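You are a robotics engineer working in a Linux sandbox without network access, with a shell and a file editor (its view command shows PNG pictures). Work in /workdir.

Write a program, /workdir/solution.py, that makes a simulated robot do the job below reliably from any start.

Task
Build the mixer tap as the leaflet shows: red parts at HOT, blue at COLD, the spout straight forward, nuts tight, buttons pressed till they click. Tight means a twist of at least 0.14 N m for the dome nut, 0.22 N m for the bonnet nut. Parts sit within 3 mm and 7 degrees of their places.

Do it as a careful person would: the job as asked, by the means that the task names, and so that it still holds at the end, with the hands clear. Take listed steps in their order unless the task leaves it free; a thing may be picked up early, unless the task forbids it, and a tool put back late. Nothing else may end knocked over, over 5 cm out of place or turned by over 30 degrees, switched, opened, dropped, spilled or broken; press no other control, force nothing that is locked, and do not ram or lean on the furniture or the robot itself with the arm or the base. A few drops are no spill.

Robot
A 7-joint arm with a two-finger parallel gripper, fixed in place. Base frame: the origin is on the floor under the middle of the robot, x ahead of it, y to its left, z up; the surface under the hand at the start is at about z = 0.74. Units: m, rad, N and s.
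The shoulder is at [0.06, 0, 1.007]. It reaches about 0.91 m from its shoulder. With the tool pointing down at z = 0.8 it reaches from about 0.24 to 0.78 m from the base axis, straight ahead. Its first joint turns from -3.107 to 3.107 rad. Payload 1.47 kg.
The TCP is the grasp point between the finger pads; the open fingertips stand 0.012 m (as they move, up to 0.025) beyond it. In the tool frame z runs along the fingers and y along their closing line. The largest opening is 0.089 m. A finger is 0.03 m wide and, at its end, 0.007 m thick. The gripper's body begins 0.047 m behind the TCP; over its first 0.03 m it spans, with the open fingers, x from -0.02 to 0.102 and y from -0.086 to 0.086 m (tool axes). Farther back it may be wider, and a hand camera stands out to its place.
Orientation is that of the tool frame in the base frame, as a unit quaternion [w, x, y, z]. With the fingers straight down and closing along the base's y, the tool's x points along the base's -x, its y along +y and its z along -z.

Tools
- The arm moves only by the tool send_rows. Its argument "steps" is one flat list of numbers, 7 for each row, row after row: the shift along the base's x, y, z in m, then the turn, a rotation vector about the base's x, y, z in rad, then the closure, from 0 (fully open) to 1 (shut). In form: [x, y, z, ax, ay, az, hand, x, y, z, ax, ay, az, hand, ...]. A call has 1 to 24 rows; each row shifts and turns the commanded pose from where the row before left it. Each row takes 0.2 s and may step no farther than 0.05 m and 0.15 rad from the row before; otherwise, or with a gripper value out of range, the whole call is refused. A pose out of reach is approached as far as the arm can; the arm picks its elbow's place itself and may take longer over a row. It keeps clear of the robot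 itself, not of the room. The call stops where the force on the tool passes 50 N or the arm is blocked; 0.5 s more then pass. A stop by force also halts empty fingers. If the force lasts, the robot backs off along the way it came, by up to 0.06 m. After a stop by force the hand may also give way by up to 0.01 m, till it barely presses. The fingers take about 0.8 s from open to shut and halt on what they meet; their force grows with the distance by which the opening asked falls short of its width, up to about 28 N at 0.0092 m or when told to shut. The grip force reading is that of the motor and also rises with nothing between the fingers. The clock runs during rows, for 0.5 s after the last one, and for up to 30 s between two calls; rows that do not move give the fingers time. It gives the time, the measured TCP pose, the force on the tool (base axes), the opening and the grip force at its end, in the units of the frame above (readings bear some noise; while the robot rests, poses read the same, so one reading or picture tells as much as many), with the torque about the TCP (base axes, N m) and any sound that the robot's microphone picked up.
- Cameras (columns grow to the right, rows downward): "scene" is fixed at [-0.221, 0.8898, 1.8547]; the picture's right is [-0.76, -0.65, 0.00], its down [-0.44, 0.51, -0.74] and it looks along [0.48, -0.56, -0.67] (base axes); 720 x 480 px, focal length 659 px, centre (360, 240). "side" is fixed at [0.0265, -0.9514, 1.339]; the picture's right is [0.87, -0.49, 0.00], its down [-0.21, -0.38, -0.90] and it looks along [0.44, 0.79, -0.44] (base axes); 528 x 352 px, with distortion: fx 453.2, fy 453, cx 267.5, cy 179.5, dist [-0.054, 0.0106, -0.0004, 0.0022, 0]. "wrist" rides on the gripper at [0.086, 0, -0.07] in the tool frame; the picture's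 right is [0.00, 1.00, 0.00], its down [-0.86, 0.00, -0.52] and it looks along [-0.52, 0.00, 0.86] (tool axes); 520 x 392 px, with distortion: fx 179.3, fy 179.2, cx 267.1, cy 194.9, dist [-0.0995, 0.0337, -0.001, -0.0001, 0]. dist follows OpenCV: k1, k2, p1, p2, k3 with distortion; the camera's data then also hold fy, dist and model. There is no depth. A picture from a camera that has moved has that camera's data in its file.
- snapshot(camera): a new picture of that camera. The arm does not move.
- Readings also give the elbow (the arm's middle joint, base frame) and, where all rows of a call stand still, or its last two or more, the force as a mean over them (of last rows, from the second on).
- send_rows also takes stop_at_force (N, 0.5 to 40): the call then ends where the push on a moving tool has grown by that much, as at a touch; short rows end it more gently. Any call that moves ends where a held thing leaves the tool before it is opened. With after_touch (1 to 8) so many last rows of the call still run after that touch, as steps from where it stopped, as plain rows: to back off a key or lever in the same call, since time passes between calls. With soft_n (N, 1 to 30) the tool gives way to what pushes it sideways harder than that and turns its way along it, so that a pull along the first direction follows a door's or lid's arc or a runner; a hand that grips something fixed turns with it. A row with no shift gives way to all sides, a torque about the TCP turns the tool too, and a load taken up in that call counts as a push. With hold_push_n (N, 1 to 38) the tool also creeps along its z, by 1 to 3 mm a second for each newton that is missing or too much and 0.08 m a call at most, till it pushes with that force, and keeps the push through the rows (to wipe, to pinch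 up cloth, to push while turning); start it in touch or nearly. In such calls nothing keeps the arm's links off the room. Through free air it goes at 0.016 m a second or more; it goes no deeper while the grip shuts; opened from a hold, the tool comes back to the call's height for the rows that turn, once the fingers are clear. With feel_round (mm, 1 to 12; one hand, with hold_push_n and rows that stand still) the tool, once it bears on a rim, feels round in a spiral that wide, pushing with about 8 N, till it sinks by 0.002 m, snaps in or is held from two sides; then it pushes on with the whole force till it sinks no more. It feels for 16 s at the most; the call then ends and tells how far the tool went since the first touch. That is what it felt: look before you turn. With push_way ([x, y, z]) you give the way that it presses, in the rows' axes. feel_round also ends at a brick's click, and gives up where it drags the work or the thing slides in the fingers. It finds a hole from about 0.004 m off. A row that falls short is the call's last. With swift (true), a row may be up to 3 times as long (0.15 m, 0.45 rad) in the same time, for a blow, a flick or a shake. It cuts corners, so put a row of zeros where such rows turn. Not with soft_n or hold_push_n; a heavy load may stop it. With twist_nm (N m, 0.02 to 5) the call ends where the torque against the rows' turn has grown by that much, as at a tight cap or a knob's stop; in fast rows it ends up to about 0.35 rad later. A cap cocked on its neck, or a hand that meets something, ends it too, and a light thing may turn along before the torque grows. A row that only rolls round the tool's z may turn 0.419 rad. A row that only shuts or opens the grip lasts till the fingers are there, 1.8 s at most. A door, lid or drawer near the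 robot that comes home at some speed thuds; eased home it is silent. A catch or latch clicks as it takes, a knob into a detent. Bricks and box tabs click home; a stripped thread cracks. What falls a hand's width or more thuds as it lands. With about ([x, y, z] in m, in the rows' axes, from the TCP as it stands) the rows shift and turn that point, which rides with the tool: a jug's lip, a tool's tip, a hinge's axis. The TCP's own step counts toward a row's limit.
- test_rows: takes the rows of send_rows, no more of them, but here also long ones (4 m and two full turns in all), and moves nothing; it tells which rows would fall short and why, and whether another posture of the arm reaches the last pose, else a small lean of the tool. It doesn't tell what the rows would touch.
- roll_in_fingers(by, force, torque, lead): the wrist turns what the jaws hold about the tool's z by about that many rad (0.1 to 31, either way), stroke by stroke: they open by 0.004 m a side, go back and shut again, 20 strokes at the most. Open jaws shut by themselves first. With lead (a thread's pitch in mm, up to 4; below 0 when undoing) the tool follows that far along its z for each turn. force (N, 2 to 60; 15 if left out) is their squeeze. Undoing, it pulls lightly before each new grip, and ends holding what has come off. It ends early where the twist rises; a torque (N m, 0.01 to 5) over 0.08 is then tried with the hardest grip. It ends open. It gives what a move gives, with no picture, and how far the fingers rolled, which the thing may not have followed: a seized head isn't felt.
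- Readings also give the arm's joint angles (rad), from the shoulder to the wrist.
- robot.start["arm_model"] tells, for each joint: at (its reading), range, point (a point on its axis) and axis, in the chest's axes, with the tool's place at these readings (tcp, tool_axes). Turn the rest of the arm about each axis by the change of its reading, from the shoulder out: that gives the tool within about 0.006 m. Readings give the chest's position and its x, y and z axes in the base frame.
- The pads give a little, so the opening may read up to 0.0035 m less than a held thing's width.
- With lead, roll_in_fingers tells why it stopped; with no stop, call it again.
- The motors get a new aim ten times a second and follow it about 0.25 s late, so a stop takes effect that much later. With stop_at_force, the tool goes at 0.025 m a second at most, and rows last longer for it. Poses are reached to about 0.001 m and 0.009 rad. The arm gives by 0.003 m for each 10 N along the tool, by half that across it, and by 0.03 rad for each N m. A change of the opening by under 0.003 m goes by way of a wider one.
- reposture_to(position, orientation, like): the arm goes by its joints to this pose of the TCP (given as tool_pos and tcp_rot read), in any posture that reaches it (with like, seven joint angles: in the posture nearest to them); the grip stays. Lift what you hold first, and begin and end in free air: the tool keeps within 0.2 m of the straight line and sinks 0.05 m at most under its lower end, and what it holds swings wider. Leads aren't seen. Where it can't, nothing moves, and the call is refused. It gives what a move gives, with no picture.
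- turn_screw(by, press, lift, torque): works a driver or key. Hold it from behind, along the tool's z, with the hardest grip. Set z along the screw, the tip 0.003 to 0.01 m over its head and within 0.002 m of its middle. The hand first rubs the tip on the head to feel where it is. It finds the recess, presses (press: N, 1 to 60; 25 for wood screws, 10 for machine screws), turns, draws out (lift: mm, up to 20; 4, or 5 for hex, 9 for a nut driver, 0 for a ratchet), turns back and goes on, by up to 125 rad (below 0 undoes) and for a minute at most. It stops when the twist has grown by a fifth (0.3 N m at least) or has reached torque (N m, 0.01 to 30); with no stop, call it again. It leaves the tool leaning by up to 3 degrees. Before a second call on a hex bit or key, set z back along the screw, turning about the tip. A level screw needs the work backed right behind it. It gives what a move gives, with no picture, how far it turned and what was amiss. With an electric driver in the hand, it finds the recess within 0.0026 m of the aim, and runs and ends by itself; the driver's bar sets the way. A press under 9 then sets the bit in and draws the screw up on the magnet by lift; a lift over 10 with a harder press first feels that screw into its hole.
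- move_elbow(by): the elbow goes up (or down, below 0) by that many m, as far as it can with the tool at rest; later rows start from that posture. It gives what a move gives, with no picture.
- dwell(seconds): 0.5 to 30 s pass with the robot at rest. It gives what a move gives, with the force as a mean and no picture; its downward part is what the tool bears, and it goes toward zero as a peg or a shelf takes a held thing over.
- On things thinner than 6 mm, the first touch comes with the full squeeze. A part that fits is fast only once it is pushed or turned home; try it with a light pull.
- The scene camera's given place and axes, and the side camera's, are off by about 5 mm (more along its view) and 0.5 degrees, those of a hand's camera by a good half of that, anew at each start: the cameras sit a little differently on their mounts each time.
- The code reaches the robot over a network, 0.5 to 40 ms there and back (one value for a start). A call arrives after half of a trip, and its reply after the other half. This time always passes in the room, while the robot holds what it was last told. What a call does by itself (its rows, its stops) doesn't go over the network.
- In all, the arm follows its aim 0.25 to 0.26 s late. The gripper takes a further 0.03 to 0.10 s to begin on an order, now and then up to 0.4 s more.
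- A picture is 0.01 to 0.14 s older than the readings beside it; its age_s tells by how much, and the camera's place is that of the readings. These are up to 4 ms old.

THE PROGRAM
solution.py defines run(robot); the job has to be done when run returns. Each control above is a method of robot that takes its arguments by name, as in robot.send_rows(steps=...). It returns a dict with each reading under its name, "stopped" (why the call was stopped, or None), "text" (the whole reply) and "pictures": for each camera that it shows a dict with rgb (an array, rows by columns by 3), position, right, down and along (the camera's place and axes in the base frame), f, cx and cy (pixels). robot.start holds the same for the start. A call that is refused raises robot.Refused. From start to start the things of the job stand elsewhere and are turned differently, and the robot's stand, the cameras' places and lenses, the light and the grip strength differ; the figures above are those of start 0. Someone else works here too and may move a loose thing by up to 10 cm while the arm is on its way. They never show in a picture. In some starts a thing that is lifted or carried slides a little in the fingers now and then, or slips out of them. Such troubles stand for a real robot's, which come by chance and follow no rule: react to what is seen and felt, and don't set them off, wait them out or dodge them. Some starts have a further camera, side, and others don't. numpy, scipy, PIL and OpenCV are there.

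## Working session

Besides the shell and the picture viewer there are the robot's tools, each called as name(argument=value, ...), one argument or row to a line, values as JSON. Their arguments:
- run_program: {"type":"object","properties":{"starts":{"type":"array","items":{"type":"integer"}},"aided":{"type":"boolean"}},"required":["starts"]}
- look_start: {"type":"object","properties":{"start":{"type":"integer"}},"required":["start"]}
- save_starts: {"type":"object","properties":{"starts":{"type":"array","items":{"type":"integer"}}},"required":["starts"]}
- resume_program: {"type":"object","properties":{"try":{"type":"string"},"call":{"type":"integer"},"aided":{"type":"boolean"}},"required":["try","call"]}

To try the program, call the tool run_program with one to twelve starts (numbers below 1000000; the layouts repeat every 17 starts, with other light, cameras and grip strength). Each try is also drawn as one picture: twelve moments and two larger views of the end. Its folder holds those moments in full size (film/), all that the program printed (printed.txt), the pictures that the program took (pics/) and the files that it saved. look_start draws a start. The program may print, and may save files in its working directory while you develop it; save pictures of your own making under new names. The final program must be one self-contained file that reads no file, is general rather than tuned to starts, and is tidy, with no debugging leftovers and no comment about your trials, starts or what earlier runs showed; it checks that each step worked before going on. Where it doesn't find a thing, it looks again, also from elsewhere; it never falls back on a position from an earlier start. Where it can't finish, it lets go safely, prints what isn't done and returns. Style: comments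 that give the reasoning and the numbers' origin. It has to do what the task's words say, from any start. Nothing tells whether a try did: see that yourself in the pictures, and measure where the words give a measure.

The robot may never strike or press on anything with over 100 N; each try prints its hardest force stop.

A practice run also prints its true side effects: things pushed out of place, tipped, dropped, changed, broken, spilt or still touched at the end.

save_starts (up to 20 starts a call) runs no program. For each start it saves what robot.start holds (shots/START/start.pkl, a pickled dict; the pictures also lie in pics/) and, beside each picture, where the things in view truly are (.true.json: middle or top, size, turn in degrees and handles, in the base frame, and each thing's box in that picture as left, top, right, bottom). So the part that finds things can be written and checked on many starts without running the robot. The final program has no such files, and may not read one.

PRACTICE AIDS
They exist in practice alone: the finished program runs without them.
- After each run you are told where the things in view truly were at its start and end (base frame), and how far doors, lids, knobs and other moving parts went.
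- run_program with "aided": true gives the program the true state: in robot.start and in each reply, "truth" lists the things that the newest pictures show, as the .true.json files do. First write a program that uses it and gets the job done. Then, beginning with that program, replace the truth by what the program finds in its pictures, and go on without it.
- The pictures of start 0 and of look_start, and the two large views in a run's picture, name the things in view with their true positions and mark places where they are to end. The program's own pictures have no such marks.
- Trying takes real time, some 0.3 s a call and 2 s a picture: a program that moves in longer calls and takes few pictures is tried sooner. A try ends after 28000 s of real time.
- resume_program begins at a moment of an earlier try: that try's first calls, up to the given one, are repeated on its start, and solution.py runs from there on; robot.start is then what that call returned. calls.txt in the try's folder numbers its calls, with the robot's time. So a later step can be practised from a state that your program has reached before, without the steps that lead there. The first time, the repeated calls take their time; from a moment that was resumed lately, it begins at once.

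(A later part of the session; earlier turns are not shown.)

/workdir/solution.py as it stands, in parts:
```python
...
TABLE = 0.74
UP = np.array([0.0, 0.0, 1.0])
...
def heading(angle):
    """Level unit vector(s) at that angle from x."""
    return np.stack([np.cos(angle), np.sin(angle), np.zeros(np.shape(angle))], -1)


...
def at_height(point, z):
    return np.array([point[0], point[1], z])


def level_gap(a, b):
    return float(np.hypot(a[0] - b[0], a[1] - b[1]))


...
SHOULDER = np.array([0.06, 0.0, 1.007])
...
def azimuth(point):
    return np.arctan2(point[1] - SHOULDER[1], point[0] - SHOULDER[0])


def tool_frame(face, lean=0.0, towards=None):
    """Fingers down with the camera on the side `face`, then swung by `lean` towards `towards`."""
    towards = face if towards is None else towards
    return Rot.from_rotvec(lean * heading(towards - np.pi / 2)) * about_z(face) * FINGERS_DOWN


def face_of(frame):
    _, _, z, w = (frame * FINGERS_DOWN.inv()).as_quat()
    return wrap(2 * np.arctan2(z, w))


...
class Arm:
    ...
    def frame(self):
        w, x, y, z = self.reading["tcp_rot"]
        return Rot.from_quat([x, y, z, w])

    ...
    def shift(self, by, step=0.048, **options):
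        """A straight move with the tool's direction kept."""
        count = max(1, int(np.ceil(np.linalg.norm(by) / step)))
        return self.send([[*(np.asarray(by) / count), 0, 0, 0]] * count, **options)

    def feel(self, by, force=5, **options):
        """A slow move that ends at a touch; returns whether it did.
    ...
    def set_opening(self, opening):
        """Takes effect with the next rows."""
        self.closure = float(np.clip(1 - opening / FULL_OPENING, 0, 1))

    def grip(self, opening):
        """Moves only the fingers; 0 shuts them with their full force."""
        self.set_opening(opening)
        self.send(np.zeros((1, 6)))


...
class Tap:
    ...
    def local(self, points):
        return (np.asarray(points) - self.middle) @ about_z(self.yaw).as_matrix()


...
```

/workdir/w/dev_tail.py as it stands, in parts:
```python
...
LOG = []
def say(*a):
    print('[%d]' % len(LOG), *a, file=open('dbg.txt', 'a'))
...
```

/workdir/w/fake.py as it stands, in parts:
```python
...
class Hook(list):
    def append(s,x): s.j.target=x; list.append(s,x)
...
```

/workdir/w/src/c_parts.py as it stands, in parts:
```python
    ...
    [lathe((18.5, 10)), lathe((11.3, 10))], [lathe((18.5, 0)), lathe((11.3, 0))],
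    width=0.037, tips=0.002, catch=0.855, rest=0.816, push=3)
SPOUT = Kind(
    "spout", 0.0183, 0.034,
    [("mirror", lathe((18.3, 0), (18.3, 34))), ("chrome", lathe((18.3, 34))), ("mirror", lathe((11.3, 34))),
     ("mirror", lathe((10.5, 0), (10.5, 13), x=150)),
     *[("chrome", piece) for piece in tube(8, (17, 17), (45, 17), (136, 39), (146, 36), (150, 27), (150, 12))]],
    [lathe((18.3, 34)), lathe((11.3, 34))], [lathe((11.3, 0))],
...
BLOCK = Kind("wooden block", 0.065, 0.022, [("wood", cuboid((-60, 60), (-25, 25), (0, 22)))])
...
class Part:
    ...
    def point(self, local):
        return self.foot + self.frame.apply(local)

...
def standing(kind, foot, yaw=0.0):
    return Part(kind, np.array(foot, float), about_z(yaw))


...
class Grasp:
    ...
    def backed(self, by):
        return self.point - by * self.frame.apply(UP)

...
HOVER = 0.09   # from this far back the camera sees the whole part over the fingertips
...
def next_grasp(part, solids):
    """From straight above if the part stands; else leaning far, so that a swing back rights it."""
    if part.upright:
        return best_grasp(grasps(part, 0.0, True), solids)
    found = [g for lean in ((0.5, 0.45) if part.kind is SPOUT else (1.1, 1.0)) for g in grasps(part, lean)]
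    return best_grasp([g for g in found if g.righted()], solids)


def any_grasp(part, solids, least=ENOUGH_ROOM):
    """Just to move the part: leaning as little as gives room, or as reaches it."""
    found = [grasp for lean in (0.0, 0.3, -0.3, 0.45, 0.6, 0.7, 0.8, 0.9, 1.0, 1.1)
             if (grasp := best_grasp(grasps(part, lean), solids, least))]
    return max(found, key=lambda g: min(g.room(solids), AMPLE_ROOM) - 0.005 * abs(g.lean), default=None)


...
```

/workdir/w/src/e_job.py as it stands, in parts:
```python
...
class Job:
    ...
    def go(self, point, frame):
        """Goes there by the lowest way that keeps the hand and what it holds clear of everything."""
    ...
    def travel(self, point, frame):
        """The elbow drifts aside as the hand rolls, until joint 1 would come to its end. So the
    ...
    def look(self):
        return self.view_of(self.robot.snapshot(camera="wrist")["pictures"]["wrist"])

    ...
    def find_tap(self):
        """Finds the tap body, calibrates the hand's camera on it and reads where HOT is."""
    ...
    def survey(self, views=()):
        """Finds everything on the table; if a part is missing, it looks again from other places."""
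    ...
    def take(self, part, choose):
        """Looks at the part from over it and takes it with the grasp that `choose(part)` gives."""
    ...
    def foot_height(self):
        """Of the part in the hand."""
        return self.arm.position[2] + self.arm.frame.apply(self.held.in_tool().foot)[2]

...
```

```bash
cd /workdir/w; sed -n 1,300p src/e_job.py
```

```text
# ---------------------------------------------------------------------------------------------
# The job
# ---------------------------------------------------------------------------------------------

@dataclass(frozen=True)
class Thread:
    turn: float    # from resting on the thread to tight
    twist: float   # a good half more than the task asks for, in N m
    seat: float    # height of the nut's foot when it is tight


PITCH = 0.0015
THREADS = {DOME: Thread(37.5, 0.24, 0.861), BONNET: Thread(19.0, 0.34, 0.824)}
# Nothing loose is taller than a cartridge, so above this the hand is safe from what was moved.
OVER_LOOSE_PARTS = TABLE + 0.074
TRAVEL_ROOM = 0.015
SLIDE_ROOM = 0.025   # a part may have slid down the pads by nearly this much
# Along u and v; from these places each part of the table is seen steeply at least twice.
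SURVEY_STOPS = [(-0.13, 0.36), (-0.13, 0.12), (-0.13, -0.12), (-0.13, -0.36), (0.15, -0.42), (0.12, -0.24),
                (0.08, 0), (0.12, 0.24), (0.15, 0.42)]
TRIES = 8


class Job:
    def __init__(self, robot):
        self.robot, self.arm = robot, Arm(robot)
        self.mount = np.zeros(6)
        self.tap, self.leaflet, self.hot_side = None, None, 1
        self.fixed = []    # solids of the tap and the wall
        self.strays = []   # solids of what stands out from the table but is nothing known
        self.loose = []    # things on the table
        self.fitted = []   # parts on the tap
        self.held = None   # the Grasp in force
        self.doubts = set()

    # ----- moving -----

    def solids(self, but=None):
        things = [self.leaflet, *self.loose, *self.fitted]
        return self.fixed + self.strays + [s for thing in things if thing is not but for s in thing.solids]

    def go(self, point, frame):
        """Goes there by the lowest way that keeps the hand and what it holds clear of everything."""
        arm = self.arm
        opening = self.held.width if self.held else max(arm.opening, FULL_OPENING * (1 - arm.closure))
        skin = hand_skin(round(opening, 3))
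        if self.held:
            skin = np.vstack([skin, self.held.in_tool().skin()])
        solids = self.solids() + [solid(point, 0, (2, 2), OVER_LOOSE_PARTS)]
        lowest = max(arm.aim[2], point[2])
        for height in (None, *np.arange(lowest, max(lowest, 1.05) + 0.01, 0.015)):
            legs = arm.path(point, frame, height)
            if all(clearance(p + f.apply(skin), solids) >= TRAVEL_ROOM for p, f in legs[1]):
                return arm.follow(legs)
        raise Trouble("there is no free way for the hand")

    def travel(self, point, frame):
        """The elbow drifts aside as the hand rolls, until joint 1 would come to its end. So the
        empty hand first goes high over the tap, if need be, where the elbow can be put right."""
        if not self.held and abs(self.arm.reading["joint angles"][2]) > 1.0:
            high = self.tap.point(-0.05, 0, 1.05)
            self.go(high, tool_frame(azimuth(high)))
            say('elbow', self.arm.reading['joint angles'])  #D
            self.arm.raise_elbow()
            say('  ->', self.arm.reading['joint angles'], self.arm.position - high)  #D
        self.go(point, frame)

    # ----- looking -----

    def view_of(self, picture):
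        arm = self.arm
        return View(picture, self.mount, [] if self.held else [
            arm.position + arm.frame.apply(list(product(*box))) for box in finger_boxes(arm.opening)])

    def look(self):
        return self.view_of(self.robot.snapshot(camera="wrist")["pictures"]["wrist"])

    def look_down_at(self, point, height=0.31):
        """A picture with the point in the clear upper half, as nearly from above as the arm can."""
        for lean in sorted(np.arange(-0.3, 1.05, 0.1), key=lambda lean: abs(lean - 0.21)):
            frame = tool_frame(azimuth(point), lean)
            eye = at_height(point, TABLE + height) - height * np.tan(lean - 0.2) * heading(azimuth(point))
            place = eye - frame.apply([0.086, 0, -0.07])
            if reachable(place, frame) and clearance(
                    place + frame.apply(hand_skin(FULL_OPENING)), self.solids()) > TRAVEL_ROOM:
                self.arm.set_opening(FULL_OPENING)
                self.travel(place, frame)
                return self.look()
        return None

    def find_tap(self):
        """Finds the tap body, calibrates the hand's camera on it and reads where HOT is."""
        pictures = self.robot.start["pictures"]
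        guesses = [spot_board(View(pictures["scene"])), spot_board(self.view_of(pictures["wrist"]))]
        for _ in range(3):
            rough = max(guesses, key=lambda guess: guess[0])[1]
            side = np.sign(self.arm.roll)
            # First from the front, for the labels; then from close above with the hand rolled.
            self.arm.follow(self.arm.path(rough.point(-0.12, 0, 0.98),
                                          tool_frame(azimuth(rough.middle) - side * 2.6)))
            views = [self.look()]
            for roll in (-1.5, 0, 1.5):
                self.arm.follow(self.arm.path(rough.point(0, 0, 0.92), tool_frame(rough.yaw + side * roll)))
                views.append(self.look())
            guesses = [spot_board(view) for view in views[1:]]
            tap, mount, share = fit_tap(views, max(guesses, key=lambda guess: guess[0])[1])
            say('tap', tap, mount * 1e3, share, read_hot_side(tap, views[0]))  #D
            if share > 0.7:   # a true fit has 0.85 or more
                self.tap, self.mount, self.fixed = tap, mount, tap_solids(tap)
                self.hot_side = read_hot_side(tap, views[0])
                self.leaflet = standing(LEAFLET, tap.point(0.1, 0, TABLE), tap.yaw)   # as near as it may be
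                return views
        raise Trouble("the tap body was not found")

    def chart(self, view):
        chart = Chart(view, self.tap)
        chart.cover(tap_clouds(self.tap) + [points for part in self.fitted for _, points in part.pieces()], 2)
        return chart

    def cover_leaflet(self, chart):
        chart.cover([np.vstack([self.leaflet.cloud, self.leaflet.point(LEAFLET_STAND)])], 3)

    def survey(self, views=()):
        """Finds everything on the table; if a part is missing, it looks again from other places."""
        wanted = [kind for kind, _ in self.steps()[len(self.fitted):]] + [BLOCK]
        views = list(views)
        for scale, height in ((1, 0.31), (1.35, 0.27), (0.65, 0.27)):
            for u, v in SURVEY_STOPS[::1 if self.tap.local(self.arm.aim)[1] > 0 else -1]:
                if view := self.look_down_at(self.tap.point(scale * u, scale * v, TABLE), height):
                    views.append(view)
            charts = [self.chart(view) for view in views]
            self.leaflet = find_leaflet(charts, views) or self.leaflet
            for chart in charts:
                self.cover_leaflet(chart)
            self.loose, strays = find_things(charts, wanted)
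            self.strays = [stray_solid(spot) for spot in strays]
            self.told(strays)  #D
            if sum(thing.kind is not BLOCK for thing in self.loose) == len(wanted) - 1:
                return

    def doubt(self, text):
        """A doubt that comes again after a fresh start is put down to the camera."""
        if text not in self.doubts:
            self.doubts.add(text)
            raise Trouble(text)

    def look_closely(self, part):
        """From just over a part: its exact place, and the solids of anything new round it."""
        view = self.look()
        chart = self.chart(view)
        self.cover_leaflet(chart)
        chart.cover([points for other in self.loose if other is not part for _, points in other.pieces()], 4)
        _, share, found = match(part, [chart], 0.03)
        say('close', part.kind, 'lying' * int(part.lying), 'share %.2f' % share, (1e3 * (found.foot - part.foot)).round(1))  #D
        if share < 0.05 or level_gap(found.foot, part.foot) > 0.012:   # bare table gives -1
            raise Trouble(f"the {part.kind} is not where it was")
        found, share = which_way_up(found, view)
        say('   fit %.2f' % share, (1e3 * (found.foot - part.foot)).round(1), found.axis.round(1), self.off(found))  #D
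        if share < 0.4:   # true fits have 0.5 or more
            self.doubt(f"the {part.kind} does not look as it should")
        chart.cover([points for _, points in found.pieces()], 4)
        return found, [stray_solid(spot) for spot in spots([chart], 0.5)]

    def look_in_hand(self):
        """Small slides between the pads are lost in the picture's error; fitting feels those out."""
        arm = self.arm
        part = self.held.in_tool().moved(arm.position, arm.frame)
        seen, share = fit_in_hand(part, self.look(), arm.position + arm.frame.apply(0.02 * UP), arm.frame)
        slide = arm.frame.inv().apply(seen.foot - part.foot)
        say('in hand', part.kind, (1e3 * slide).round(1), '%.2f' % share, self.off(part))  #D
        if share > 0.4 and (abs(slide[0]) > 0.004 or slide[2] > 0.005):
            self.doubt(f"the {part.kind} has slid in the fingers")

    # ----- taking and putting down -----

    def take(self, part, choose):
        """Looks at the part from over it and takes it with the grasp that `choose(part)` gives."""
        arm, grasp = self.arm, choose(part)
        for _ in range(3):
            if grasp is None:
                raise Trouble(f"the hand has no room at the {part.kind}")
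            arm.set_opening(grasp.opening)
            self.travel(grasp.backed(HOVER), grasp.frame)
            seen, strays = self.look_closely(part)
            self.loose[self.loose.index(part)] = seen
            if seen.axis @ part.axis < 0:   # it is the other way up, which calls for another plan
                return False
            part, planned = seen, min(grasp.room(self.solids(but=seen)), ENOUGH_ROOM)
            grasp = min(grasps(part, grasp.lean, grasp.exact),
                        key=lambda g: (g.frame * grasp.frame.inv()).magnitude())
            if grasp.room(self.solids(but=part)) > planned - 0.002:
                break
            grasp = choose(part)
        else:
            raise Trouble(f"no hold on the {part.kind} stayed free")
        if grasp.room(strays) < 0:
            self.doubt(f"something new is beside the {part.kind}")
        # Down to just over the part, then feeling the way: it may have been moved since the look.
        over = part.cloud[:, 2].max() - grasp.point[2] + 0.036
        arm.follow(arm.path(grasp.backed(over + 0.008), grasp.frame))
        arm.feel(grasp.backed(over) - arm.aim)
        arm.follow(arm.path(grasp.backed(over), grasp.frame))
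        arm.feel(grasp.point - arm.aim)
        if np.linalg.norm(arm.position - grasp.point) > 0.004:
            arm.shift(grasp.backed(HOVER) - grasp.point)
            raise Trouble(f"a finger met something at the {part.kind}")
        arm.grip(0)
        say('grip', part.kind, arm.opening, arm.reading['grasp_force'], ((arm.position - grasp.point) * 1e3).round(1))  #D
        if abs(arm.opening - grasp.width) > 0.0045:
            arm.grip(grasp.opening)
            arm.shift(grasp.backed(HOVER) - grasp.point)
            raise Trouble(f"the fingers did not find the {part.kind}")
        # The pads centre it along their closing line; the other ways it is where the tool found it.
        closing = grasp.frame.apply([0, 1, 0])
        error = arm.position - grasp.point
        self.held = replace(grasp, point=grasp.point + error - closing * (closing @ error))
        self.loose.remove(part)
        if abs(grasp.lean) > 0.1:
            arm.shift(0.025 * UP)
            arm.shift(grasp.backed(HOVER / 2) - grasp.point)
        return True

    def let_go(self):
        self.arm.grip(self.held.opening)
        self.held = None

    def foot_height(self):
        """Of the part in the hand."""
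        return self.arm.position[2] + self.arm.frame.apply(self.held.in_tool().foot)[2]

    def put_down(self, part):
        """Sets what is held on the table, to stand or lie as `part` does."""
        arm, there = self.arm, self.held.carried_to(part)
        self.travel(there.point + SLIDE_ROOM * UP, there.frame)
        arm.feel(-(SLIDE_ROOM + 0.008) * UP, 3)
        say('put', part.kind, 'above %.1f' % (1e3 * (arm.position - there.point)[2]), self.tap.local(part.foot).round(3), part.axis.round(1))  #D
        self.let_go()
        self.loose.append(settled(part))
        arm.shift(0.002 * UP + there.backed(HOVER) - there.point)

    # ----- getting a part ready -----

    def places(self, kind, v):
        """The ways a part may sit on the tap: the leaflet has a wing of each handle towards COLD."""
        if kind is SPOUT:
            yaws = [np.pi]
        elif kind is HANDLE:
            yaws = np.radians([0, 120, 240]) - self.hot_side * np.pi / 2
        else:
            yaws = np.radians(np.arange(0, 360, 10))
        return [standing(kind, self.tap.point(0, v, kind.rest), self.tap.yaw + yaw) for yaw in yaws]

    def finished_solids(self, but):
        """What will be in the way once the whole tap is built."""
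        built = [self.places(kind, v)[0] for kind, v in self.steps()]
        return self.solids(but) + [s for part in built for s in part.solids]

    def free_place(self, grasp, frame):
        """The nearest place to put the part, turned as `frame`, so that the next hold is easy."""
        part, solids = grasp.part, self.finished_solids(but=grasp.part)
        places = grid(self.tap.point(-0.06, 0, TABLE), self.tap.yaw, (0.17, 0.5), 0.035).reshape(-1, 3)
        for place in sorted(places, key=lambda place: level_gap(place, part.foot)):
            if level_gap(place, SHOULDER) > 0.66 or clearance(place + 0.005 * UP, solids) < 0.05:
                continue
            for turn in sorted(np.radians(np.arange(-180, 180, 20)), key=abs):
                there = resting(part.kind, place, about_z(turn + azimuth(place) - azimuth(part.foot)) * frame)
                # After a turn the fingers may stand out under a small part; it then drops a few mm.
                there = there.moved(max(0.0, TABLE - grasp.carried_to(there).lowest()) * UP, Rot.identity())
                u, v, _ = self.tap.local(there.skin()).T
                if (u.min() > TABLE_U[0] + 0.04 and abs(v).max() < TABLE_V - 0.06
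                        and there.cloud[:, 2].min() < TABLE + 0.012 and clearance(there.skin(), solids) > 0.025
                        and grasp.carried_to(there).room(solids) > AMPLE_ROOM):
                    later = next_grasp(settled(there), solids)
                    if later and later.room(solids) > AMPLE_ROOM:
                        return there
        return None

    def move_to_free_place(self, part):
        """Brings a part one step nearer to being ready: within reach, into the open, or upright."""
        def choose(part, least=-0.001):   # at the worst a finger may brush what is beside it
            solids = self.solids(but=part)
            return (not part.upright and next_grasp(part, solids)) or any_grasp(part, solids, least)

        if not choose(part, ENOUGH_ROOM):   # a neighbour may have to make way first
            for other in sorted(self.loose, key=lambda other: level_gap(other.foot, part.foot))[1:5]:
                if other.kind is not BLOCK and choose(other, ENOUGH_ROOM) and any_grasp(
                        part, [s for s in self.solids(but=part) if s not in other.solids]):
                    part = other
                    break
        say('== move', part.kind, self.tap.local(part.foot).round(3), part.axis.round(1))  #D
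        if self.take(part, choose):
            grasp = self.held
            for frame in (grasp.righted(), grasp.part.frame):
                if frame and (there := self.free_place(grasp, frame)):
                    return self.put_down(there)
            self.put_down(grasp.part)

    def clear_the_way(self):
        """Moves what the finished tap, and its spout above all, would leave no room to take."""
        for _ in range(len(self.loose)):
```

```bash
cd /workdir/w; sed -n 300,530p src/e_job.py; cat dev_tail.py; cat dv.py; cat fake.py; cat dbg.sh
```

```text
        for _ in range(len(self.loose)):
            waiting = [part for part in self.loose if part.kind not in (RING, SPOUT, BLOCK)
                       and abs(self.tap.local(part.foot)[1]) < 0.2 and not any(
                g.room(self.finished_solids(but=part)) > 2 * ENOUGH_ROOM for g in grasps(part, 0.0, True))]
            if not waiting:
                return
            self.move_to_free_place(waiting[0])

    def fetch(self, kind, v):
        """Ends with such a part in the hand, upright and held from straight above."""
        for _ in range(8):
            parts = sorted((part for part in self.loose if part.kind is kind),
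                           key=lambda part: level_gap(part.foot, self.tap.point(0, v, 0)))
            if not parts:
                raise Trouble(f"no {kind} was found")
            ready = [part for part in parts if part.upright and next_grasp(part, self.solids(but=part))]
            if not ready:
                self.move_to_free_place(parts[0])
            elif self.take(ready[0], lambda part: next_grasp(part, self.solids(but=part))):
                return
        raise Trouble(f"the {kind} could not be brought to hand")

    # ----- fitting -----

    def lower_onto(self, place):
        """Lowers the held part onto the tap, trying round if it catches on top.

        Returns whether it came to rest at the right height; if not, it is well on but binds.
        """
        arm, kind = self.arm, place.kind
        clear = max(kind.catch, STEM_TOP if kind in (BONNET, BELL) else POST_TOP if kind in (RING, SPOUT) else 0)
        there = self.held.carried_to(place)
        self.travel(there.point + (clear + SLIDE_ROOM - kind.rest) * UP, there.frame)
        self.look_in_hand()
        arm.feel((0.006 - SLIDE_ROOM) * UP, kind.push)
        # It is least sure how the part sits along the pads, so that way is tried first.
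        for x, y in [(0, 0), (0, 0), (1.2, 0), (-1.2, 0), (0, 1), (0, -1), (2.4, 0), (-2.4, 0), (1.5, 1.2),
                     (-1.5, -1.2), (1.5, -1.2), (-1.5, 1.2), (3.6, 0), (-3.6, 0)]:
            aim = there.point + there.frame.apply([0.001 * x, 0.001 * y, 0])
            arm.shift(at_height(aim - arm.position, 0))
            for push in (kind.push, 1.5 * kind.push, 2 * kind.push):
                touched = arm.feel((kind.rest - 0.005 - self.foot_height()) * UP, push)
                height = self.foot_height()
                say('lower', kind, (x, y), push, 'above rest %.1f' % (1e3 * (height - kind.rest)), 'err', ((arm.position - aim) * 1e3).round(1)[:2], arm.reading['ft_force'], arm.heard)  #D
                if height < kind.rest + 0.002:
                    return touched
                if height > kind.catch - 0.002:
                    break
            else:
                return False
            arm.shift(0.004 * UP)
        raise Trouble(f"the {kind} would not go on")

    def press_home(self, place):
        """Presses on a part's top with the fingertips. Returns by how much it then sits too high."""
        arm, kind = self.arm, place.kind
        # The fingers pass on both sides of the post or the stem.
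        gap = 0.028 if kind in (RING, SPOUT) else 0.014 if kind in (BONNET, BELL, HANDLE) else 0.002
        seated = place.point(kind.height * UP) + tip_length(gap) * UP
        start = max(kind.catch + kind.height, POST_TOP) + 0.035
        arm.shift((start - arm.aim[2]) * UP)
        arm.set_opening(gap)
        arm.shift(at_height(seated - arm.aim, 0), 0.01)
        arm.grip(gap)
        arm.feel(seated - 0.005 * UP - arm.position, 2 * kind.push)
        excess = arm.position[2] - seated[2]
        say('pressed', kind, '%.1f' % (1e3 * excess), arm.heard)  #D
        arm.shift((start - arm.aim[2]) * UP)
        return excess

    def take_again(self, grasp, excess=0.0):
        """Takes hold of a part on the tap that sits too high by `excess`."""
        arm = self.arm
        arm.grip(grasp.opening)
        arm.shift(at_height(grasp.point - arm.aim, 0), 0.01)
        arm.feel(grasp.point + excess * UP - arm.position)
        arm.grip(0)
        self.held = grasp

    def turn_nut(self, angle, per_row, twist):
        """Turns clockwise and follows the thread down. Returns the turn and if the twist ended it."""
        arm, count = self.arm, int(np.ceil(angle / per_row))
        before, step = arm.roll, angle / count
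        stopped = arm.send([[0, 0, -PITCH * step / (2 * np.pi), 0, 0, -step]] * count, twist_nm=twist)
        say('turn', '%.2f of %.2f' % (arm.roll - before, angle), bool(stopped), arm.reading['moment'], arm.reading['ft_force'], arm.reading['grasp_force'], arm.position[2], arm.heard)  #D
        if stopped and "torque" not in stopped:
            raise Trouble(f"turning a nut was stopped: {stopped}")
        return arm.roll - before, bool(stopped)

    def wind_back(self, axis, squeeze):
        """Takes a new hold on the nut with the wrist's whole range to turn."""
        arm, width = self.arm, self.held.width
        arm.grip(width + 0.008)
        count = int(np.ceil((arm.roll + ROLL_LIMIT) / 0.41))
        if count > 0:
            arm.send([[0, 0, 0, 0, 0, (arm.roll + ROLL_LIMIT) / count]] * count)
        arm.follow(arm.path(at_height(axis, arm.aim[2]), tool_frame(face_of(arm.aim_frame))))
        arm.grip(width - 0.0092 * squeeze if squeeze < 1 else 0)

    def tighten(self, thread):
        """Turns on slowly with the full grip. Returns the turn and whether the nut is tight."""
        arm, before = self.arm, self.arm.roll
        if not self.turn_nut(1.5, 0.1, 0.6 * thread.twist)[1]:
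            return arm.roll - before, False
        # A stop tells only by how much the twist grew, so the last bit is read step by step.
        # Where the pads slip, they catch again on the nut's next flat.
        for _ in range(40):
            arm.send([[0, 0, 0, 0, 0, -0.03]])
            say('twist', arm.reading['moment'][2], arm.heard)  #D
            if arm.reading["moment"][2] >= thread.twist:
                return arm.roll - before, True
        return arm.roll - before, False

    def screw_down(self, place):
        """Runs the nut down with a light grip, which can't strip it, then tightens it."""
        arm, thread, turned = self.arm, THREADS[place.kind], 0.0
        arm.shift(-0.0005 * UP)
        while turned < thread.turn + 25:
            turn, met = self.turn_nut(ROLL_LIMIT - arm.roll, 0.41, 0.12)
            turned += turn
            if met or turned > thread.turn + 7:
                self.wind_back(place.foot, 1)
                turn, tight = self.tighten(thread)
                turned += turn
                say('tightened', place.kind, turned, tight)  #D
                if tight:
                    return turned
            self.wind_back(place.foot, 0.6)
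        raise Trouble(f"the {place.kind} did not get tight")

    def fit(self, kind, v):
        """One step of the leaflet."""
        arm = self.arm
        say('== fit', kind, v)  #D
        self.fetch(kind, v)
        solids = self.solids()
        choices = [self.held.carried_to(place) for place in self.places(kind, v)]
        if kind in THREADS:   # with the wrist wound back, ready to turn
            grasp = min((g for g in choices if reachable(g.point, g.frame)),
                        key=lambda g: wrap(azimuth(g.point) - face_of(g.frame)))
        else:
            grasp = best_grasp(choices, solids) or max(choices, key=lambda g: g.room(solids))
        place, arm.heard = grasp.part, ""

        def clicked():
            return kind not in BUTTONS or arm.heard.rfind("snap") > arm.heard.rfind("pop")

        if not (self.lower_onto(place) and clicked()):
            self.let_go()
            excess = self.press_home(place)
            if excess < -0.003:
                raise Trouble(f"the {kind} is not in its place")
            if excess > 0.0025 or not clicked():
                self.take_again(grasp, excess)
                raise Trouble(f"the {kind} sticks")
            if kind in THREADS:
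                self.take_again(grasp)
        if kind in THREADS:
            self.screw_down(place)
            place = standing(kind, at_height(place.foot, THREADS[kind].seat))
        if self.held:
            self.let_go()
        self.fitted.append(place)
        arm.shift((0.955 - arm.aim[2]) * UP)
        say('released', arm.heard)  #D

    def straighten_spout(self):
        """Tightening drags the spout along; fingers that close on the tube bring it back."""
        arm = self.arm
        arm.set_opening(0.07)
        self.travel(self.tap.point(-0.11, 0, 0.92), tool_frame(self.tap.yaw))
        touched = arm.feel((0.872 - arm.aim[2]) * UP)
        if not touched:
            arm.grip(SPOUT.width - 0.003)
        found = abs(arm.opening - SPOUT.width) < 0.002
        say('straighten', arm.opening, arm.reading['ft_force'])  #D
        arm.grip(0.035 if found else 0.07)
        arm.shift((0.955 - arm.aim[2]) * UP)
        if not found:
            raise Trouble("the spout is not where it should be")

    def steps(self):
        hot, cold = self.hot_side * SEAT_V, -self.hot_side * SEAT_V
        pairs = (CARTRIDGES, [BONNET] * 2, [BELL] * 2, [HANDLE] * 2, BUTTONS)
        return [(RING, 0), (SPOUT, 0), (DOME, 0)] + [step for pair in pairs for step in zip(pair, (hot, cold))]

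    # ----- the whole job -----

    def empty_hand(self):
        """Puts down what is still held."""
        arm = self.arm
        if self.held and arm.opening > self.held.width - 0.005:
            arm.feel(max(0.0, STEM_TOP + 0.01 - self.foot_height()) * UP, 25)
            self.put_down(self.free_place(self.held, self.held.part.frame) or self.held.part)
        self.held = None

    def insist(self, action, *arguments):
        """After each trouble it frees the hand and looks how things lie now, then tries again."""
        self.doubts.clear()
        for attempt in range(TRIES):
            try:
                if attempt:
                    self.empty_hand()
                    self.survey()
                return action(*arguments)
            except (Trouble, self.robot.Refused) as trouble:
                print(f"Trouble: {trouble}")
                say('TROUBLE', trouble, self.arm.heard)  #D
                last = trouble
        raise Trouble(str(last))

    def build(self):
        self.insist(self.survey, self.find_tap())
        self.insist(self.clear_the_way)
        for kind, v in self.steps():
            self.insist(self.fit, kind, v)
            if kind is DOME:
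                self.insist(self.straighten_spout)
        self.insist(self.straighten_spout)   # the hand has since worked close by it


def run(robot):
    job = Job(robot)
    try:
        job.build()
        print("The tap is built.")
    except Trouble as trouble:
        print(f"Not done: {trouble}.")



# ---- development only ----
import pickle, time, traceback
np.set_printoptions(suppress=True, linewidth=200, precision=4, legacy='1.25')
LOG = []
def say(*a):
    print('[%d]' % len(LOG), *a, file=open('dbg.txt', 'a'))
class Proxy:
    def __init__(s, r): s.r = r; s.start = r.start; s.Refused = r.Refused; s.truth = r.start.get('truth'); s.last = r.start; s.all = []
    def __getattr__(s, name):
        def call(**k):
            r = getattr(s.r, name)(**k)
            who = [f.name for f in traceback.extract_stack()[-4:-1]]
            LOG.append(((name, {a: b for a, b in k.items() if a != 'steps'}, who), r))
            if 'pictures' in r and r['pictures']: s.truth = r.get('truth'); s.all = [t for t in s.all if not any(u['name'] == t['name'] and level_gap(u['centre'], t['centre']) < .004 for u in s.truth)] + (s.truth or [])
            if 'tool_pos' in r: s.last = r
            t = r['text']
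            if 'heard' in t or 'out of reach' in t or (r.get('stopped') and not k.keys() & {'stop_at_force', 'twist_nm'}):
                say('  NOTE', who, [l[:90] for l in t.split('\n') if l.startswith(('heard', 'stopped')) or 'reach' in l])
            return r
        return call
WORD = {RING: 'bear', SPOUT: 'spout', DOME: 'dome', BONNET: 'bonn', BELL: 'bell', HANDLE: 'handle', BLOCK: 'block', **dict.fromkeys(CARTRIDGES, 'cartr'), **dict.fromkeys(BUTTONS, 'butt')}
def off(self, part, truth=None):
    T = [t for t in (truth or self.robot.truth or []) if WORD[part.kind] in t['name']]
    if not T: return ''
    def e(t):
        c = np.array(t['centre']); m = part.point([.0712, 0, .0235] if part.kind is SPOUT else [0, 0, part.kind.height / 2])
        if part.kind is HANDLE and not part.lying: c = c - .0056 * heading(np.radians(t['yaw']))
        return c - m
    t = min(T, key=lambda t: np.linalg.norm(e(t)))
    return 'TRUE %s tilt %s' % ((1e3 * (self.arm.frame.inv().apply(e(t)) if truth is None else e(t))).round(1), t['tilt'])
def told(self, strays):
    o = []
    for p in self.loose:
        s = off(self, p, self.robot.all) if self.robot.all else ''
        bad = s and (np.abs(np.array(s[6:s.index(']')].split(), float)).max() > (5 if p.kind is not BLOCK else 12) or float(s.split()[-1]) > 10)
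        if bad or not p.upright: o.append((str(p.kind), self.tap.local(p.foot).round(3), p.axis.round(1), s))
    say('survey', len(self.loose), 'strays', [self.tap.local(x)[:2].round(3) for x in strays], o); self.robot.all = []
Job.off = off; Job.told = told
_run = run
def run(robot):
    t0 = time.time(); p = Proxy(robot)
    try: _run(p)
    except Exception: say(traceback.format_exc()); raise
    finally:
        say('END time', p.last['time'], 'wall', time.time() - t0); pickle.dump(LOG, open('log.pkl', 'wb'))
import sys,pickle,glob,json,numpy as np,cv2
np.set_printoptions(suppress=True,linewidth=200,precision=4)
import types
S=types.ModuleType('S'); sys.modules['S']=S
exec(compile(''.join(open(f).read() for f in sorted(glob.glob('/workdir/w/src/*.py'))),'/workdir/w/all.py','exec'),S.__dict__)
open('/workdir/w/all.py','w').write(''.join(open(f).read() for f in sorted(glob.glob('/workdir/w/src/*.py'))))
globals().update({k:v for k,v in S.__dict__.items() if not k.startswith('__')})
from mont import mont
S.say=say=print
def load(run):
    L=pickle.load(open(glob.glob(f'/workdir/runs/{run}*/log.pkl')[0] if '_' not in run else f'/workdir/runs/{run}/log.pkl','rb')); out=[]; last=None
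    for i,(tag,r) in enumerate(L):
        if 'tool_pos' in r: last=r
        if 'wrist' in r.get('pictures',{}):
            q=last['tcp_rot']; fr=Rot.from_quat([*q[1:],q[0]]); pos=np.array(last['tool_pos']); inh=tag[2][-2]=='look_in_hand'
            v=View(r['pictures']['wrist'],fingers=[] if inh else [pos+fr.apply(list(product(*b))) for b in finger_boxes(last['opening'])]); v.pos=pos; v.fr=fr; v.last=last; v.i=i; v.truth=r.get('truth'); v.tag=tag; out.append(v)
    return out
def crop(v,P,half,scale,pts=None,col=(255,0,255)):
    u,w=v.project(P); M=np.array([[scale,0,(half-u)*scale],[0,scale,(half-w)*scale]])
    im=cv2.warpAffine(np.ascontiguousarray(v.picture['rgb'][...,::-1]),M,(int(2*half*scale),)*2,flags=cv2.INTER_CUBIC)
    if pts is not None:
        for a,b in (v.project(pts)-[u,w]+half)*scale:
            if abs(a)<1e4 and abs(b)<1e4: cv2.circle(im,(int(a*16),int(b*16)),12,col,-1,cv2.LINE_AA,4)
    return im
def loadm(run):
    import os
    f=f'/tmp/cache_{run}.pkl'; V=load(run)
    if os.path.exists(f): mid,yaw,mount=pickle.load(open(f,'rb'))
    else:
        tap,mount,_=fit_tap(V[:4],max((spot_board(v) for v in V[1:4]),key=lambda s:s[0])[1]); mid,yaw=tap.middle,tap.yaw
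        pickle.dump((mid,yaw,mount),open(f,'wb'))
    for v in V: v.remount(mount)
    return V,Tap(mid,yaw)
def maskview(v):
    P=grid(at_height(v.eye,.74),0,(.9,.9),.002).reshape(-1,3); px=np.int32(v.project(P[v.shows(P)])); m=np.zeros(v.rgb.shape[:2],np.uint8); m[px[:,1],px[:,0]]=1; m=cv2.morphologyEx(m,cv2.MORPH_CLOSE,np.ones((5,5))); im=v.picture['rgb'][...,::-1].copy(); im[m==0,2]=160; return im
RUNS=sorted(d.split('/')[-2] for d in glob.glob('/workdir/runs/01[56]_*/log.pkl'))
# kinematic planning test
from dv import *
import time,traceback
KN={k.name:k for k in [RING,SPOUT,DOME,*CARTRIDGES,BONNET,BELL,HANDLE,*BUTTONS,BLOCK,LEAFLET]}
LAY=pickle.load(open('lay.pkl','rb')); MSG=[]
S.say=lambda *a: MSG.append(' '.join(map(str,a)))
S.print=lambda *a: None
class R:
    Refused=KeyError
    def __init__(s): s.p=np.array([.44,-.15,1.1]); s.f=tool_frame(0.); s.j7=azimuth(s.p); s.o=.0885; s.start=s.rd(); s.n=0; s.worst=(1,'')
    def rd(s):
        x,y,z,w=s.f.as_quat(); return dict(tool_pos=s.p.copy(),tcp_rot=[w,x,y,z],opening=s.o,text='',stopped=None,grasp_force=0,ft_force=0,**{'joint angles':[0,0,0,0,0,0,s.j7]})
    def send_rows(s,steps,**k):
        J=s.job
        for r in np.reshape(steps,(-1,7)):
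            assert np.linalg.norm(r[:3])<=.05 and (np.linalg.norm(r[3:6])<=.15 or abs(r[3:5]).max()<1e-9), r
            s.p=s.p+r[:3]; s.f=Rot.from_rotvec(r[3:6])*s.f; s.j7+=wrap(azimuth(s.p)-face_of(s.f)-s.j7); s.o=max(.0885*(1-r[6]),J.w if r[6]==1 else 0); s.n+=1
            sk=s.p+s.f.apply(hand_skin(round(s.o,3)))
            c=clearance(sk,J.solids(but=J.target)); who=[f.name for f in traceback.extract_stack()[-6:-2]]
            if c<s.worst[0] and 'straighten_spout' not in who: s.worst=(round(c,4),who,str(J.target and J.target.kind))
            if stretch(s.p,s.f)>.652 or abs(s.j7)>3.0: raise Trouble('LIMIT %.3f %.2f %s'%(stretch(s.p,s.f),s.j7,who))
        return s.rd()
class J(Job):
    target=None; w=0
    def survey(s,v=()): 
        if s.arm.aim[2]<.95: s.arm.shift((.95-s.arm.aim[2])*UP) if stretch(at_height(s.arm.aim,.95),s.arm.aim_frame)<.645 else None
    def look_closely(s,p): s.target=p; return p,[]
    def look_in_hand(s): pass
    def lower_onto(s,place):
        g=s.held.carried_to(place); s.travel(g.point+(.882+.025-place.kind.rest)*UP,g.frame); s.target=None; s.arm.heard='snap'; return True
    def screw_down(s,p): pass
    def straighten_spout(s): pass
    def put_down(s,p):
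        a=s.arm; f=a.feel; a.feel=lambda by,force=5: f(-SLIDE_ROOM*UP); n=len(s.loose); g=s.arm.shift
        s.loose=Hook(s.loose); s.loose.j=s
        try: Job.put_down(s,p)
        finally: a.feel=f; s.loose=list(s.loose)
class Hook(list):
    def append(s,x): s.j.target=x; list.append(s,x)
_g=Arm.grip
def grip(a,o):
    if o==0: a.robot.job.w=a.robot.job.gw
    _g(a,o)
Arm.grip=grip
_r=Grasp.backed
def make(name):
    mid,yaw,P=LAY[name]; r=R(); j=J(r); r.job=j; j.tap=Tap(mid,yaw); j.fixed=tap_solids(j.tap)
    P=[Part(KN[k],f,Rot.from_quat(q)) for k,f,q in P]; j.leaflet=[p for p in P if p.kind is LEAFLET][0]; j.loose=[p for p in P if p.kind is not LEAFLET]
    def b(g,by): j.gw=g.width; return _r(g,by)
    Grasp.backed=b
    return j
def summary(name,j,t0,res):
    print(name,res,'rows',j.robot.n,'cpu %.0f'%(time.time()-t0),'worst',j.robot.worst if j.robot.worst[0]<.003 else '','moves',[m[8:] for m in MSG if m.startswith('== move')][:8],{m[:110] for m in MSG if 'TROUBLE' in m} or '',flush=True)
if __name__=='__main__':
  for name in (sys.argv[1:] or LAY):
    MSG.clear(); j=make(name); t0=time.time(); j.find_tap=lambda: ()
    try: j.build(); res='ok'
    except Trouble as e: res='FAIL %s'%e
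    summary(name,j,t0,res)
#!/bin/bash
cd /workdir; R=$(ls -d runs/* | tail -1); echo $R; sed -E 's/time: [0-9.]+; //; s/tcp_rot: \[[^]]*\]; //; s/tool_pos: //; s/ft_force/f/; s/grasp_force/g/; s/opening/o/; s/moment/m/' $R/dbg.txt | grep -v "^[0-9]* snapshot" | grep -vE "${1:-^[0-9]+ rows[0-9]+ \{\} .*g: [0-9.]+$}" | cut -c1-420; cd w; python3 -c "
from lg import *
S=shots('$(basename $R)')
if S: cv2.imwrite('t.png',mont([c.rgb[60:330,110:430,::-1] for c in S],5))
"
```

```bash
cd /workdir/w; python3 - <<'E'
import re
p='src/c_parts.py'; s=open(p).read()
s=s.replace("width=0.037, tips=0.002, catch=0.855, rest=0.816, push=3)","width=0.037, tips=0.002, catch=0.860, rest=0.816, push=4)")
open(p,'w').write(s)
p='src/e_job.py'; s=open(p).read()
s=s.replace("touched = arm.feel((kind.rest - 0.005 - self.foot_height()) * UP, push)","touched = arm.feel((kind.rest - 0.008 - self.foot_height()) * UP, push)")
open(p,'w').write(s)
E
cat > ex3.py <<'E'

def _run(robot):
    job = Job(robot); arm = job.arm
    rng = np.random.default_rng(int(abs(robot.start['joint angles'][0]) * 1e4))
    job.survey(job.find_tap())
    todo = sorted([p for p in job.loose if p.kind is not BLOCK], key=lambda p: azimuth(p.foot))
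    for part in todo:
        try:
            if not job.take(part, lambda p: any_grasp(p, job.solids(but=p), 0.003)): continue
            g = job.held
            arm.shift(0.1 * UP)
            lean = rng.choice([0.5, 0.9, 1.2]); az = azimuth(g.point)
            place = at_height(SHOULDER + np.clip(level_gap(g.point, SHOULDER), .42, .6) * heading(az), 0.9)
            if part.kind is SPOUT: lean = .7
            if abs(job.tap.local(place)[1]) < .2 and abs(job.tap.local(place)[0]) < .1: place = job.tap.point(-.14, job.tap.local(place)[1], .9)
            job.go(place, Rot.from_rotvec(lean * heading(az - np.pi / 2)) * tool_frame(face_of(g.frame)))
            arm.grip(0.0885); job.held = None
            job.loose.append(standing(part.kind, at_height(place, TABLE)))
        except Trouble as t:
            say('TROUBLE', t); job.held = None; arm.grip(.0885); arm.shift(.08 * UP)
    job.survey()
    OUT = []
    for part in sorted([p for p in job.loose if p.kind is not BLOCK], key=lambda p: azimuth(p.foot)):
        solids = job.solids(but=part)
        for g in [next_grasp(part, solids) or any_grasp(part, solids, -.001)]:
            if not g: say('nograsp', part.kind); continue
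            try:
                arm.set_opening(g.opening); job.travel(g.backed(HOVER), g.frame); job.look()
                OUT.append((len(LOG) - 1, part.kind.name, part.foot, part.frame.as_quat(), g.lean))
            except Trouble as t: say('TROUBLE', t)
    pickle.dump(OUT, open('hov.pkl', 'wb'))
E
cat src/*.py dev_tail.py ex3.py > ../solution.py; python3 -m py_compile ../solution.py
```

```text
(no output)
```

run_program(
  starts=[14,15,16,20],
  aided=true,
)

```text
start 14: the program ran to its end; ended at 335 s after 206 calls; force stops 0; side effects: mixer button cold on the floor; picture: runs/021_start14/film.png
truly, at the start (base frame, m): bearing ring middle [0.499, 0.188, 0.745], turned 54.0 degrees; swing spout middle [0.618, -0.235, 0.763], turned 79.0 degrees; valve cartridge middle [0.337, 0.213, 0.777], turned -122.0 degrees; bell cover middle [0.46, 0.376, 0.755], turned -124.0 degrees; three-wing handle middle [0.696, 0.213, 0.75], turned 118.0 degrees; valve cartridge middle [0.671, 0.337, 0.777], turned 30.0 degrees; bell cover middle [0.71, 0.047, 0.755], turned -119.0 degrees; three-wing handle middle [0.472, -0.12, 0.75], turned -75.0 degrees; dome nut middle [0.361, 0.144, 0.75], turned -45.0 degrees; bonnet nut middle [0.479, 0.292, 0.753], turned -62.0 degrees; index button middle [0.576, 0.325, 0.746], turned -38.0 degrees; bonnet nut middle [0.479, -0.049, 0.753], turned -138.0 degrees; index button middle [0.44, 0.509, 0.746], turned -92.0 degrees
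truly, at the end (base frame, m): bearing ring middle [0.464, 0.252, 0.745], turned 9.0 degrees; swing spout middle [0.636, -0.251, 0.763], turned 86.0 degrees; valve cartridge middle [0.378, 0.327, 0.751], turned 3.0 degrees; bell cover middle [0.474, 0.431, 0.755], turned -142.0 degrees; three-wing handle middle [0.683, 0.114, 0.75], turned 124.0 degrees; valve cartridge middle [0.465, 0.36, 0.751], turned -71.0 degrees; bell cover middle [0.397, 0.161, 0.764], turned -175.0 degrees; three-wing handle middle [0.379, -0.143, 0.762], turned -109.0 degrees; dome nut middle [0.361, 0.144, 0.75], turned -45.0 degrees; bonnet nut middle [0.475, 0.288, 0.753], turned -59.0 degrees; index button middle [0.462, 0.322, 0.746], turned -22.0 degrees; bonnet nut middle [0.431, -0.142, 0.753], turned 52.0 degrees; index button middle [-0.016, 0.751, 0.009], turned 64.0 degrees; cartridge block middle [0.645, 0.44, 0.751], turned -90.0 degrees

start 15: the program ran to its end; ended at 379 s after 243 calls; force stops 0; side effects: mixer handle cold on the floor; picture: runs/021_start15/film.png
truly, at the start (base frame, m): bearing ring middle [0.24, 0.694, 0.745], turned -13.0 degrees; swing spout middle [0.755, 0.182, 0.763], turned -73.0 degrees; valve cartridge middle [0.203, 0.641, 0.777], turned 139.0 degrees; bell cover middle [0.165, 0.59, 0.755], turned 119.0 degrees; three-wing handle middle [0.601, 0.218, 0.75], turned -106.0 degrees; valve cartridge middle [0.289, 0.547, 0.777], turned -97.0 degrees; bell cover middle [0.52, 0.34, 0.755], turned -127.0 degrees; three-wing handle middle [0.656, 0.305, 0.75], turned -34.0 degrees; dome nut middle [0.354, 0.469, 0.75], turned -166.0 degrees; bonnet nut middle [0.263, 0.484, 0.753], turned -5.0 degrees; index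 button middle [0.142, 0.712, 0.746], turned 169.0 degrees; bonnet nut middle [0.437, 0.361, 0.753], turned 148.0 degrees; index button middle [0.078, 0.69, 0.746], turned -169.0 degrees
truly, at the end (base frame, m): bearing ring middle [0.306, 0.681, 0.745], turned -78.0 degrees; swing spout middle [0.702, 0.156, 0.755], turned 17.0 degrees; valve cartridge middle [0.143, 0.647, 0.751], turned 56.0 degrees; bell cover middle [0.165, 0.59, 0.755], turned 119.0 degrees; three-wing handle middle [0.597, 0.197, 0.762], turned -82.0 degrees; valve cartridge middle [0.246, 0.558, 0.751], turned -111.0 degrees; bell cover middle [0.432, 0.293, 0.755], turned -122.0 degrees; three-wing handle middle [0.252, 0.026, 0.022], turned 39.0 degrees; dome nut middle [0.389, 0.502, 0.75], turned 16.0 degrees; bonnet nut middle [0.343, 0.3, 0.759], turned 30.0 degrees; index button middle [0.124, 0.575, 0.746], turned 163.0 degrees; bonnet nut middle [0.304, 0.285, 0.753], turned 101.0 degrees; index button middle [0.075, 0.597, 0.746], turned -144.0 degrees; cartridge block middle [0.251, 0.803, 0.751], turned -45.0 degrees

start 16: the program ran to its end; ended at 375 s after 231 calls; force stops 0; side effects: mixer nut cold on the floor; picture: runs/021_start16/film.png
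truly, at the start (base frame, m): bearing ring middle [0.383, 0.3, 0.745], turned 61.0 degrees; swing spout middle [0.59, -0.307, 0.763], turned 49.0 degrees; valve cartridge middle [0.404, 0.237, 0.777], turned 151.0 degrees; bell cover middle [0.462, 0.459, 0.755], turned -156.0 degrees; three-wing handle middle [0.348, -0.082, 0.75], turned -113.0 degrees; valve cartridge middle [0.681, 0.276, 0.777], turned 146.0 degrees; bell cover middle [0.341, -0.216, 0.755], turned 126.0 degrees; three-wing handle middle [0.498, -0.125, 0.75], turned -96.0 degrees; dome nut middle [0.348, 0.2, 0.75], turned 66.0 degrees; bonnet nut middle [0.471, 0.205, 0.753], turned -131.0 degrees; index button middle [0.627, 0.274, 0.746], turned -162.0 degrees; bonnet nut middle [0.446, 0.015, 0.753], turned 141.0 degrees; index button middle [0.467, 0.567, 0.746], turned -64.0 degrees
truly, at the end (base frame, m): bearing ring middle [0.352, 0.353, 0.745], turned 46.0 degrees; swing spout middle [0.623, -0.314, 0.763], turned 52.0 degrees; valve cartridge middle [0.355, 0.249, 0.751], turned -66.0 degrees; bell cover middle [0.57, 0.583, 0.755], turned 86.0 degrees; three-wing handle middle [0.513, -0.185, 0.75], turned -74.0 degrees; valve cartridge middle [0.459, 0.168, 0.751], turned 36.0 degrees; bell cover middle [0.265, -0.157, 0.755], turned 127.0 degrees; three-wing handle middle [0.452, -0.225, 0.753], turned -21.0 degrees; dome nut middle [0.348, 0.2, 0.75], turned 66.0 degrees; bonnet nut middle [0.477, 0.247, 0.76], turned -130.0 degrees; index button middle [0.32, 0.252, 0.746], turned 149.0 degrees; bonnet nut middle [0.352, 1.677, 0.019], turned -102.0 degrees; index button middle [0.366, 0.48, 0.746], turned -32.0 degrees; cartridge block middle [0.595, 0.44, 0.751],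 turned -90.0 degrees

start 20: the program ran to its end; ended at 387 s after 248 calls; force stops 0; side effects: none; picture: runs/021_start20/film.png
truly, at the start (base frame, m): bearing ring middle [0.37, -0.19, 0.745], turned 114.0 degrees; swing spout middle [0.517, -0.325, 0.763], turned 64.0 degrees; valve cartridge middle [0.805, 0.368, 0.777], turned -59.0 degrees; bell cover middle [0.496, 0.289, 0.755], turned 178.0 degrees; three-wing handle middle [0.431, -0.029, 0.75], turned -100.0 degrees; valve cartridge middle [0.354, 0.256, 0.777], turned 94.0 degrees; bell cover middle [0.679, -0.225, 0.755], turned -53.0 degrees; three-wing handle middle [0.66, -0.037, 0.75], turned 110.0 degrees; dome nut middle [0.315, 0.082, 0.75], turned 31.0 degrees; bonnet nut middle [0.415, 0.313, 0.753], turned -105.0 degrees; index button middle [0.472, 0.364, 0.746], turned -162.0 degrees; bonnet nut middle [0.489, -0.122, 0.753], turned -125.0 degrees; index button middle [0.489, 0.46, 0.746], turned -133.0 degrees
truly, at the end (base frame, m): bearing ring middle [0.542, -0.262, 0.745], turned 102.0 degrees; swing spout middle [0.533, -0.364, 0.763], turned 64.0 degrees; valve cartridge middle [0.365, 0.24, 0.751], turned 162.0 degrees; bell cover middle [0.156, 0.086, 0.061], turned 32.0 degrees; three-wing handle middle [0.527, -0.141, 0.75], turned 32.0 degrees; valve cartridge middle [0.34, 0.311, 0.751], turned 58.0 degrees; bell cover middle [0.563, -0.197, 0.764], turned -85.0 degrees; three-wing handle middle [0.706, 0.02, 0.75], turned -32.0 degrees; dome nut middle [0.309, 0.107, 0.75], turned 76.0 degrees; bonnet nut middle [0.566, 0.387, 0.762], turned -17.0 degrees; index button middle [0.489, 0.392, 0.749], turned -133.0 degrees; bonnet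 nut middle [0.332, -0.077, 0.753], turned -153.0 degrees; index button middle [0.497, 0.515, 0.746], turned 122.0 degrees; cartridge block middle [0.614, 0.393, 0.751], turned -91.0 degrees
```

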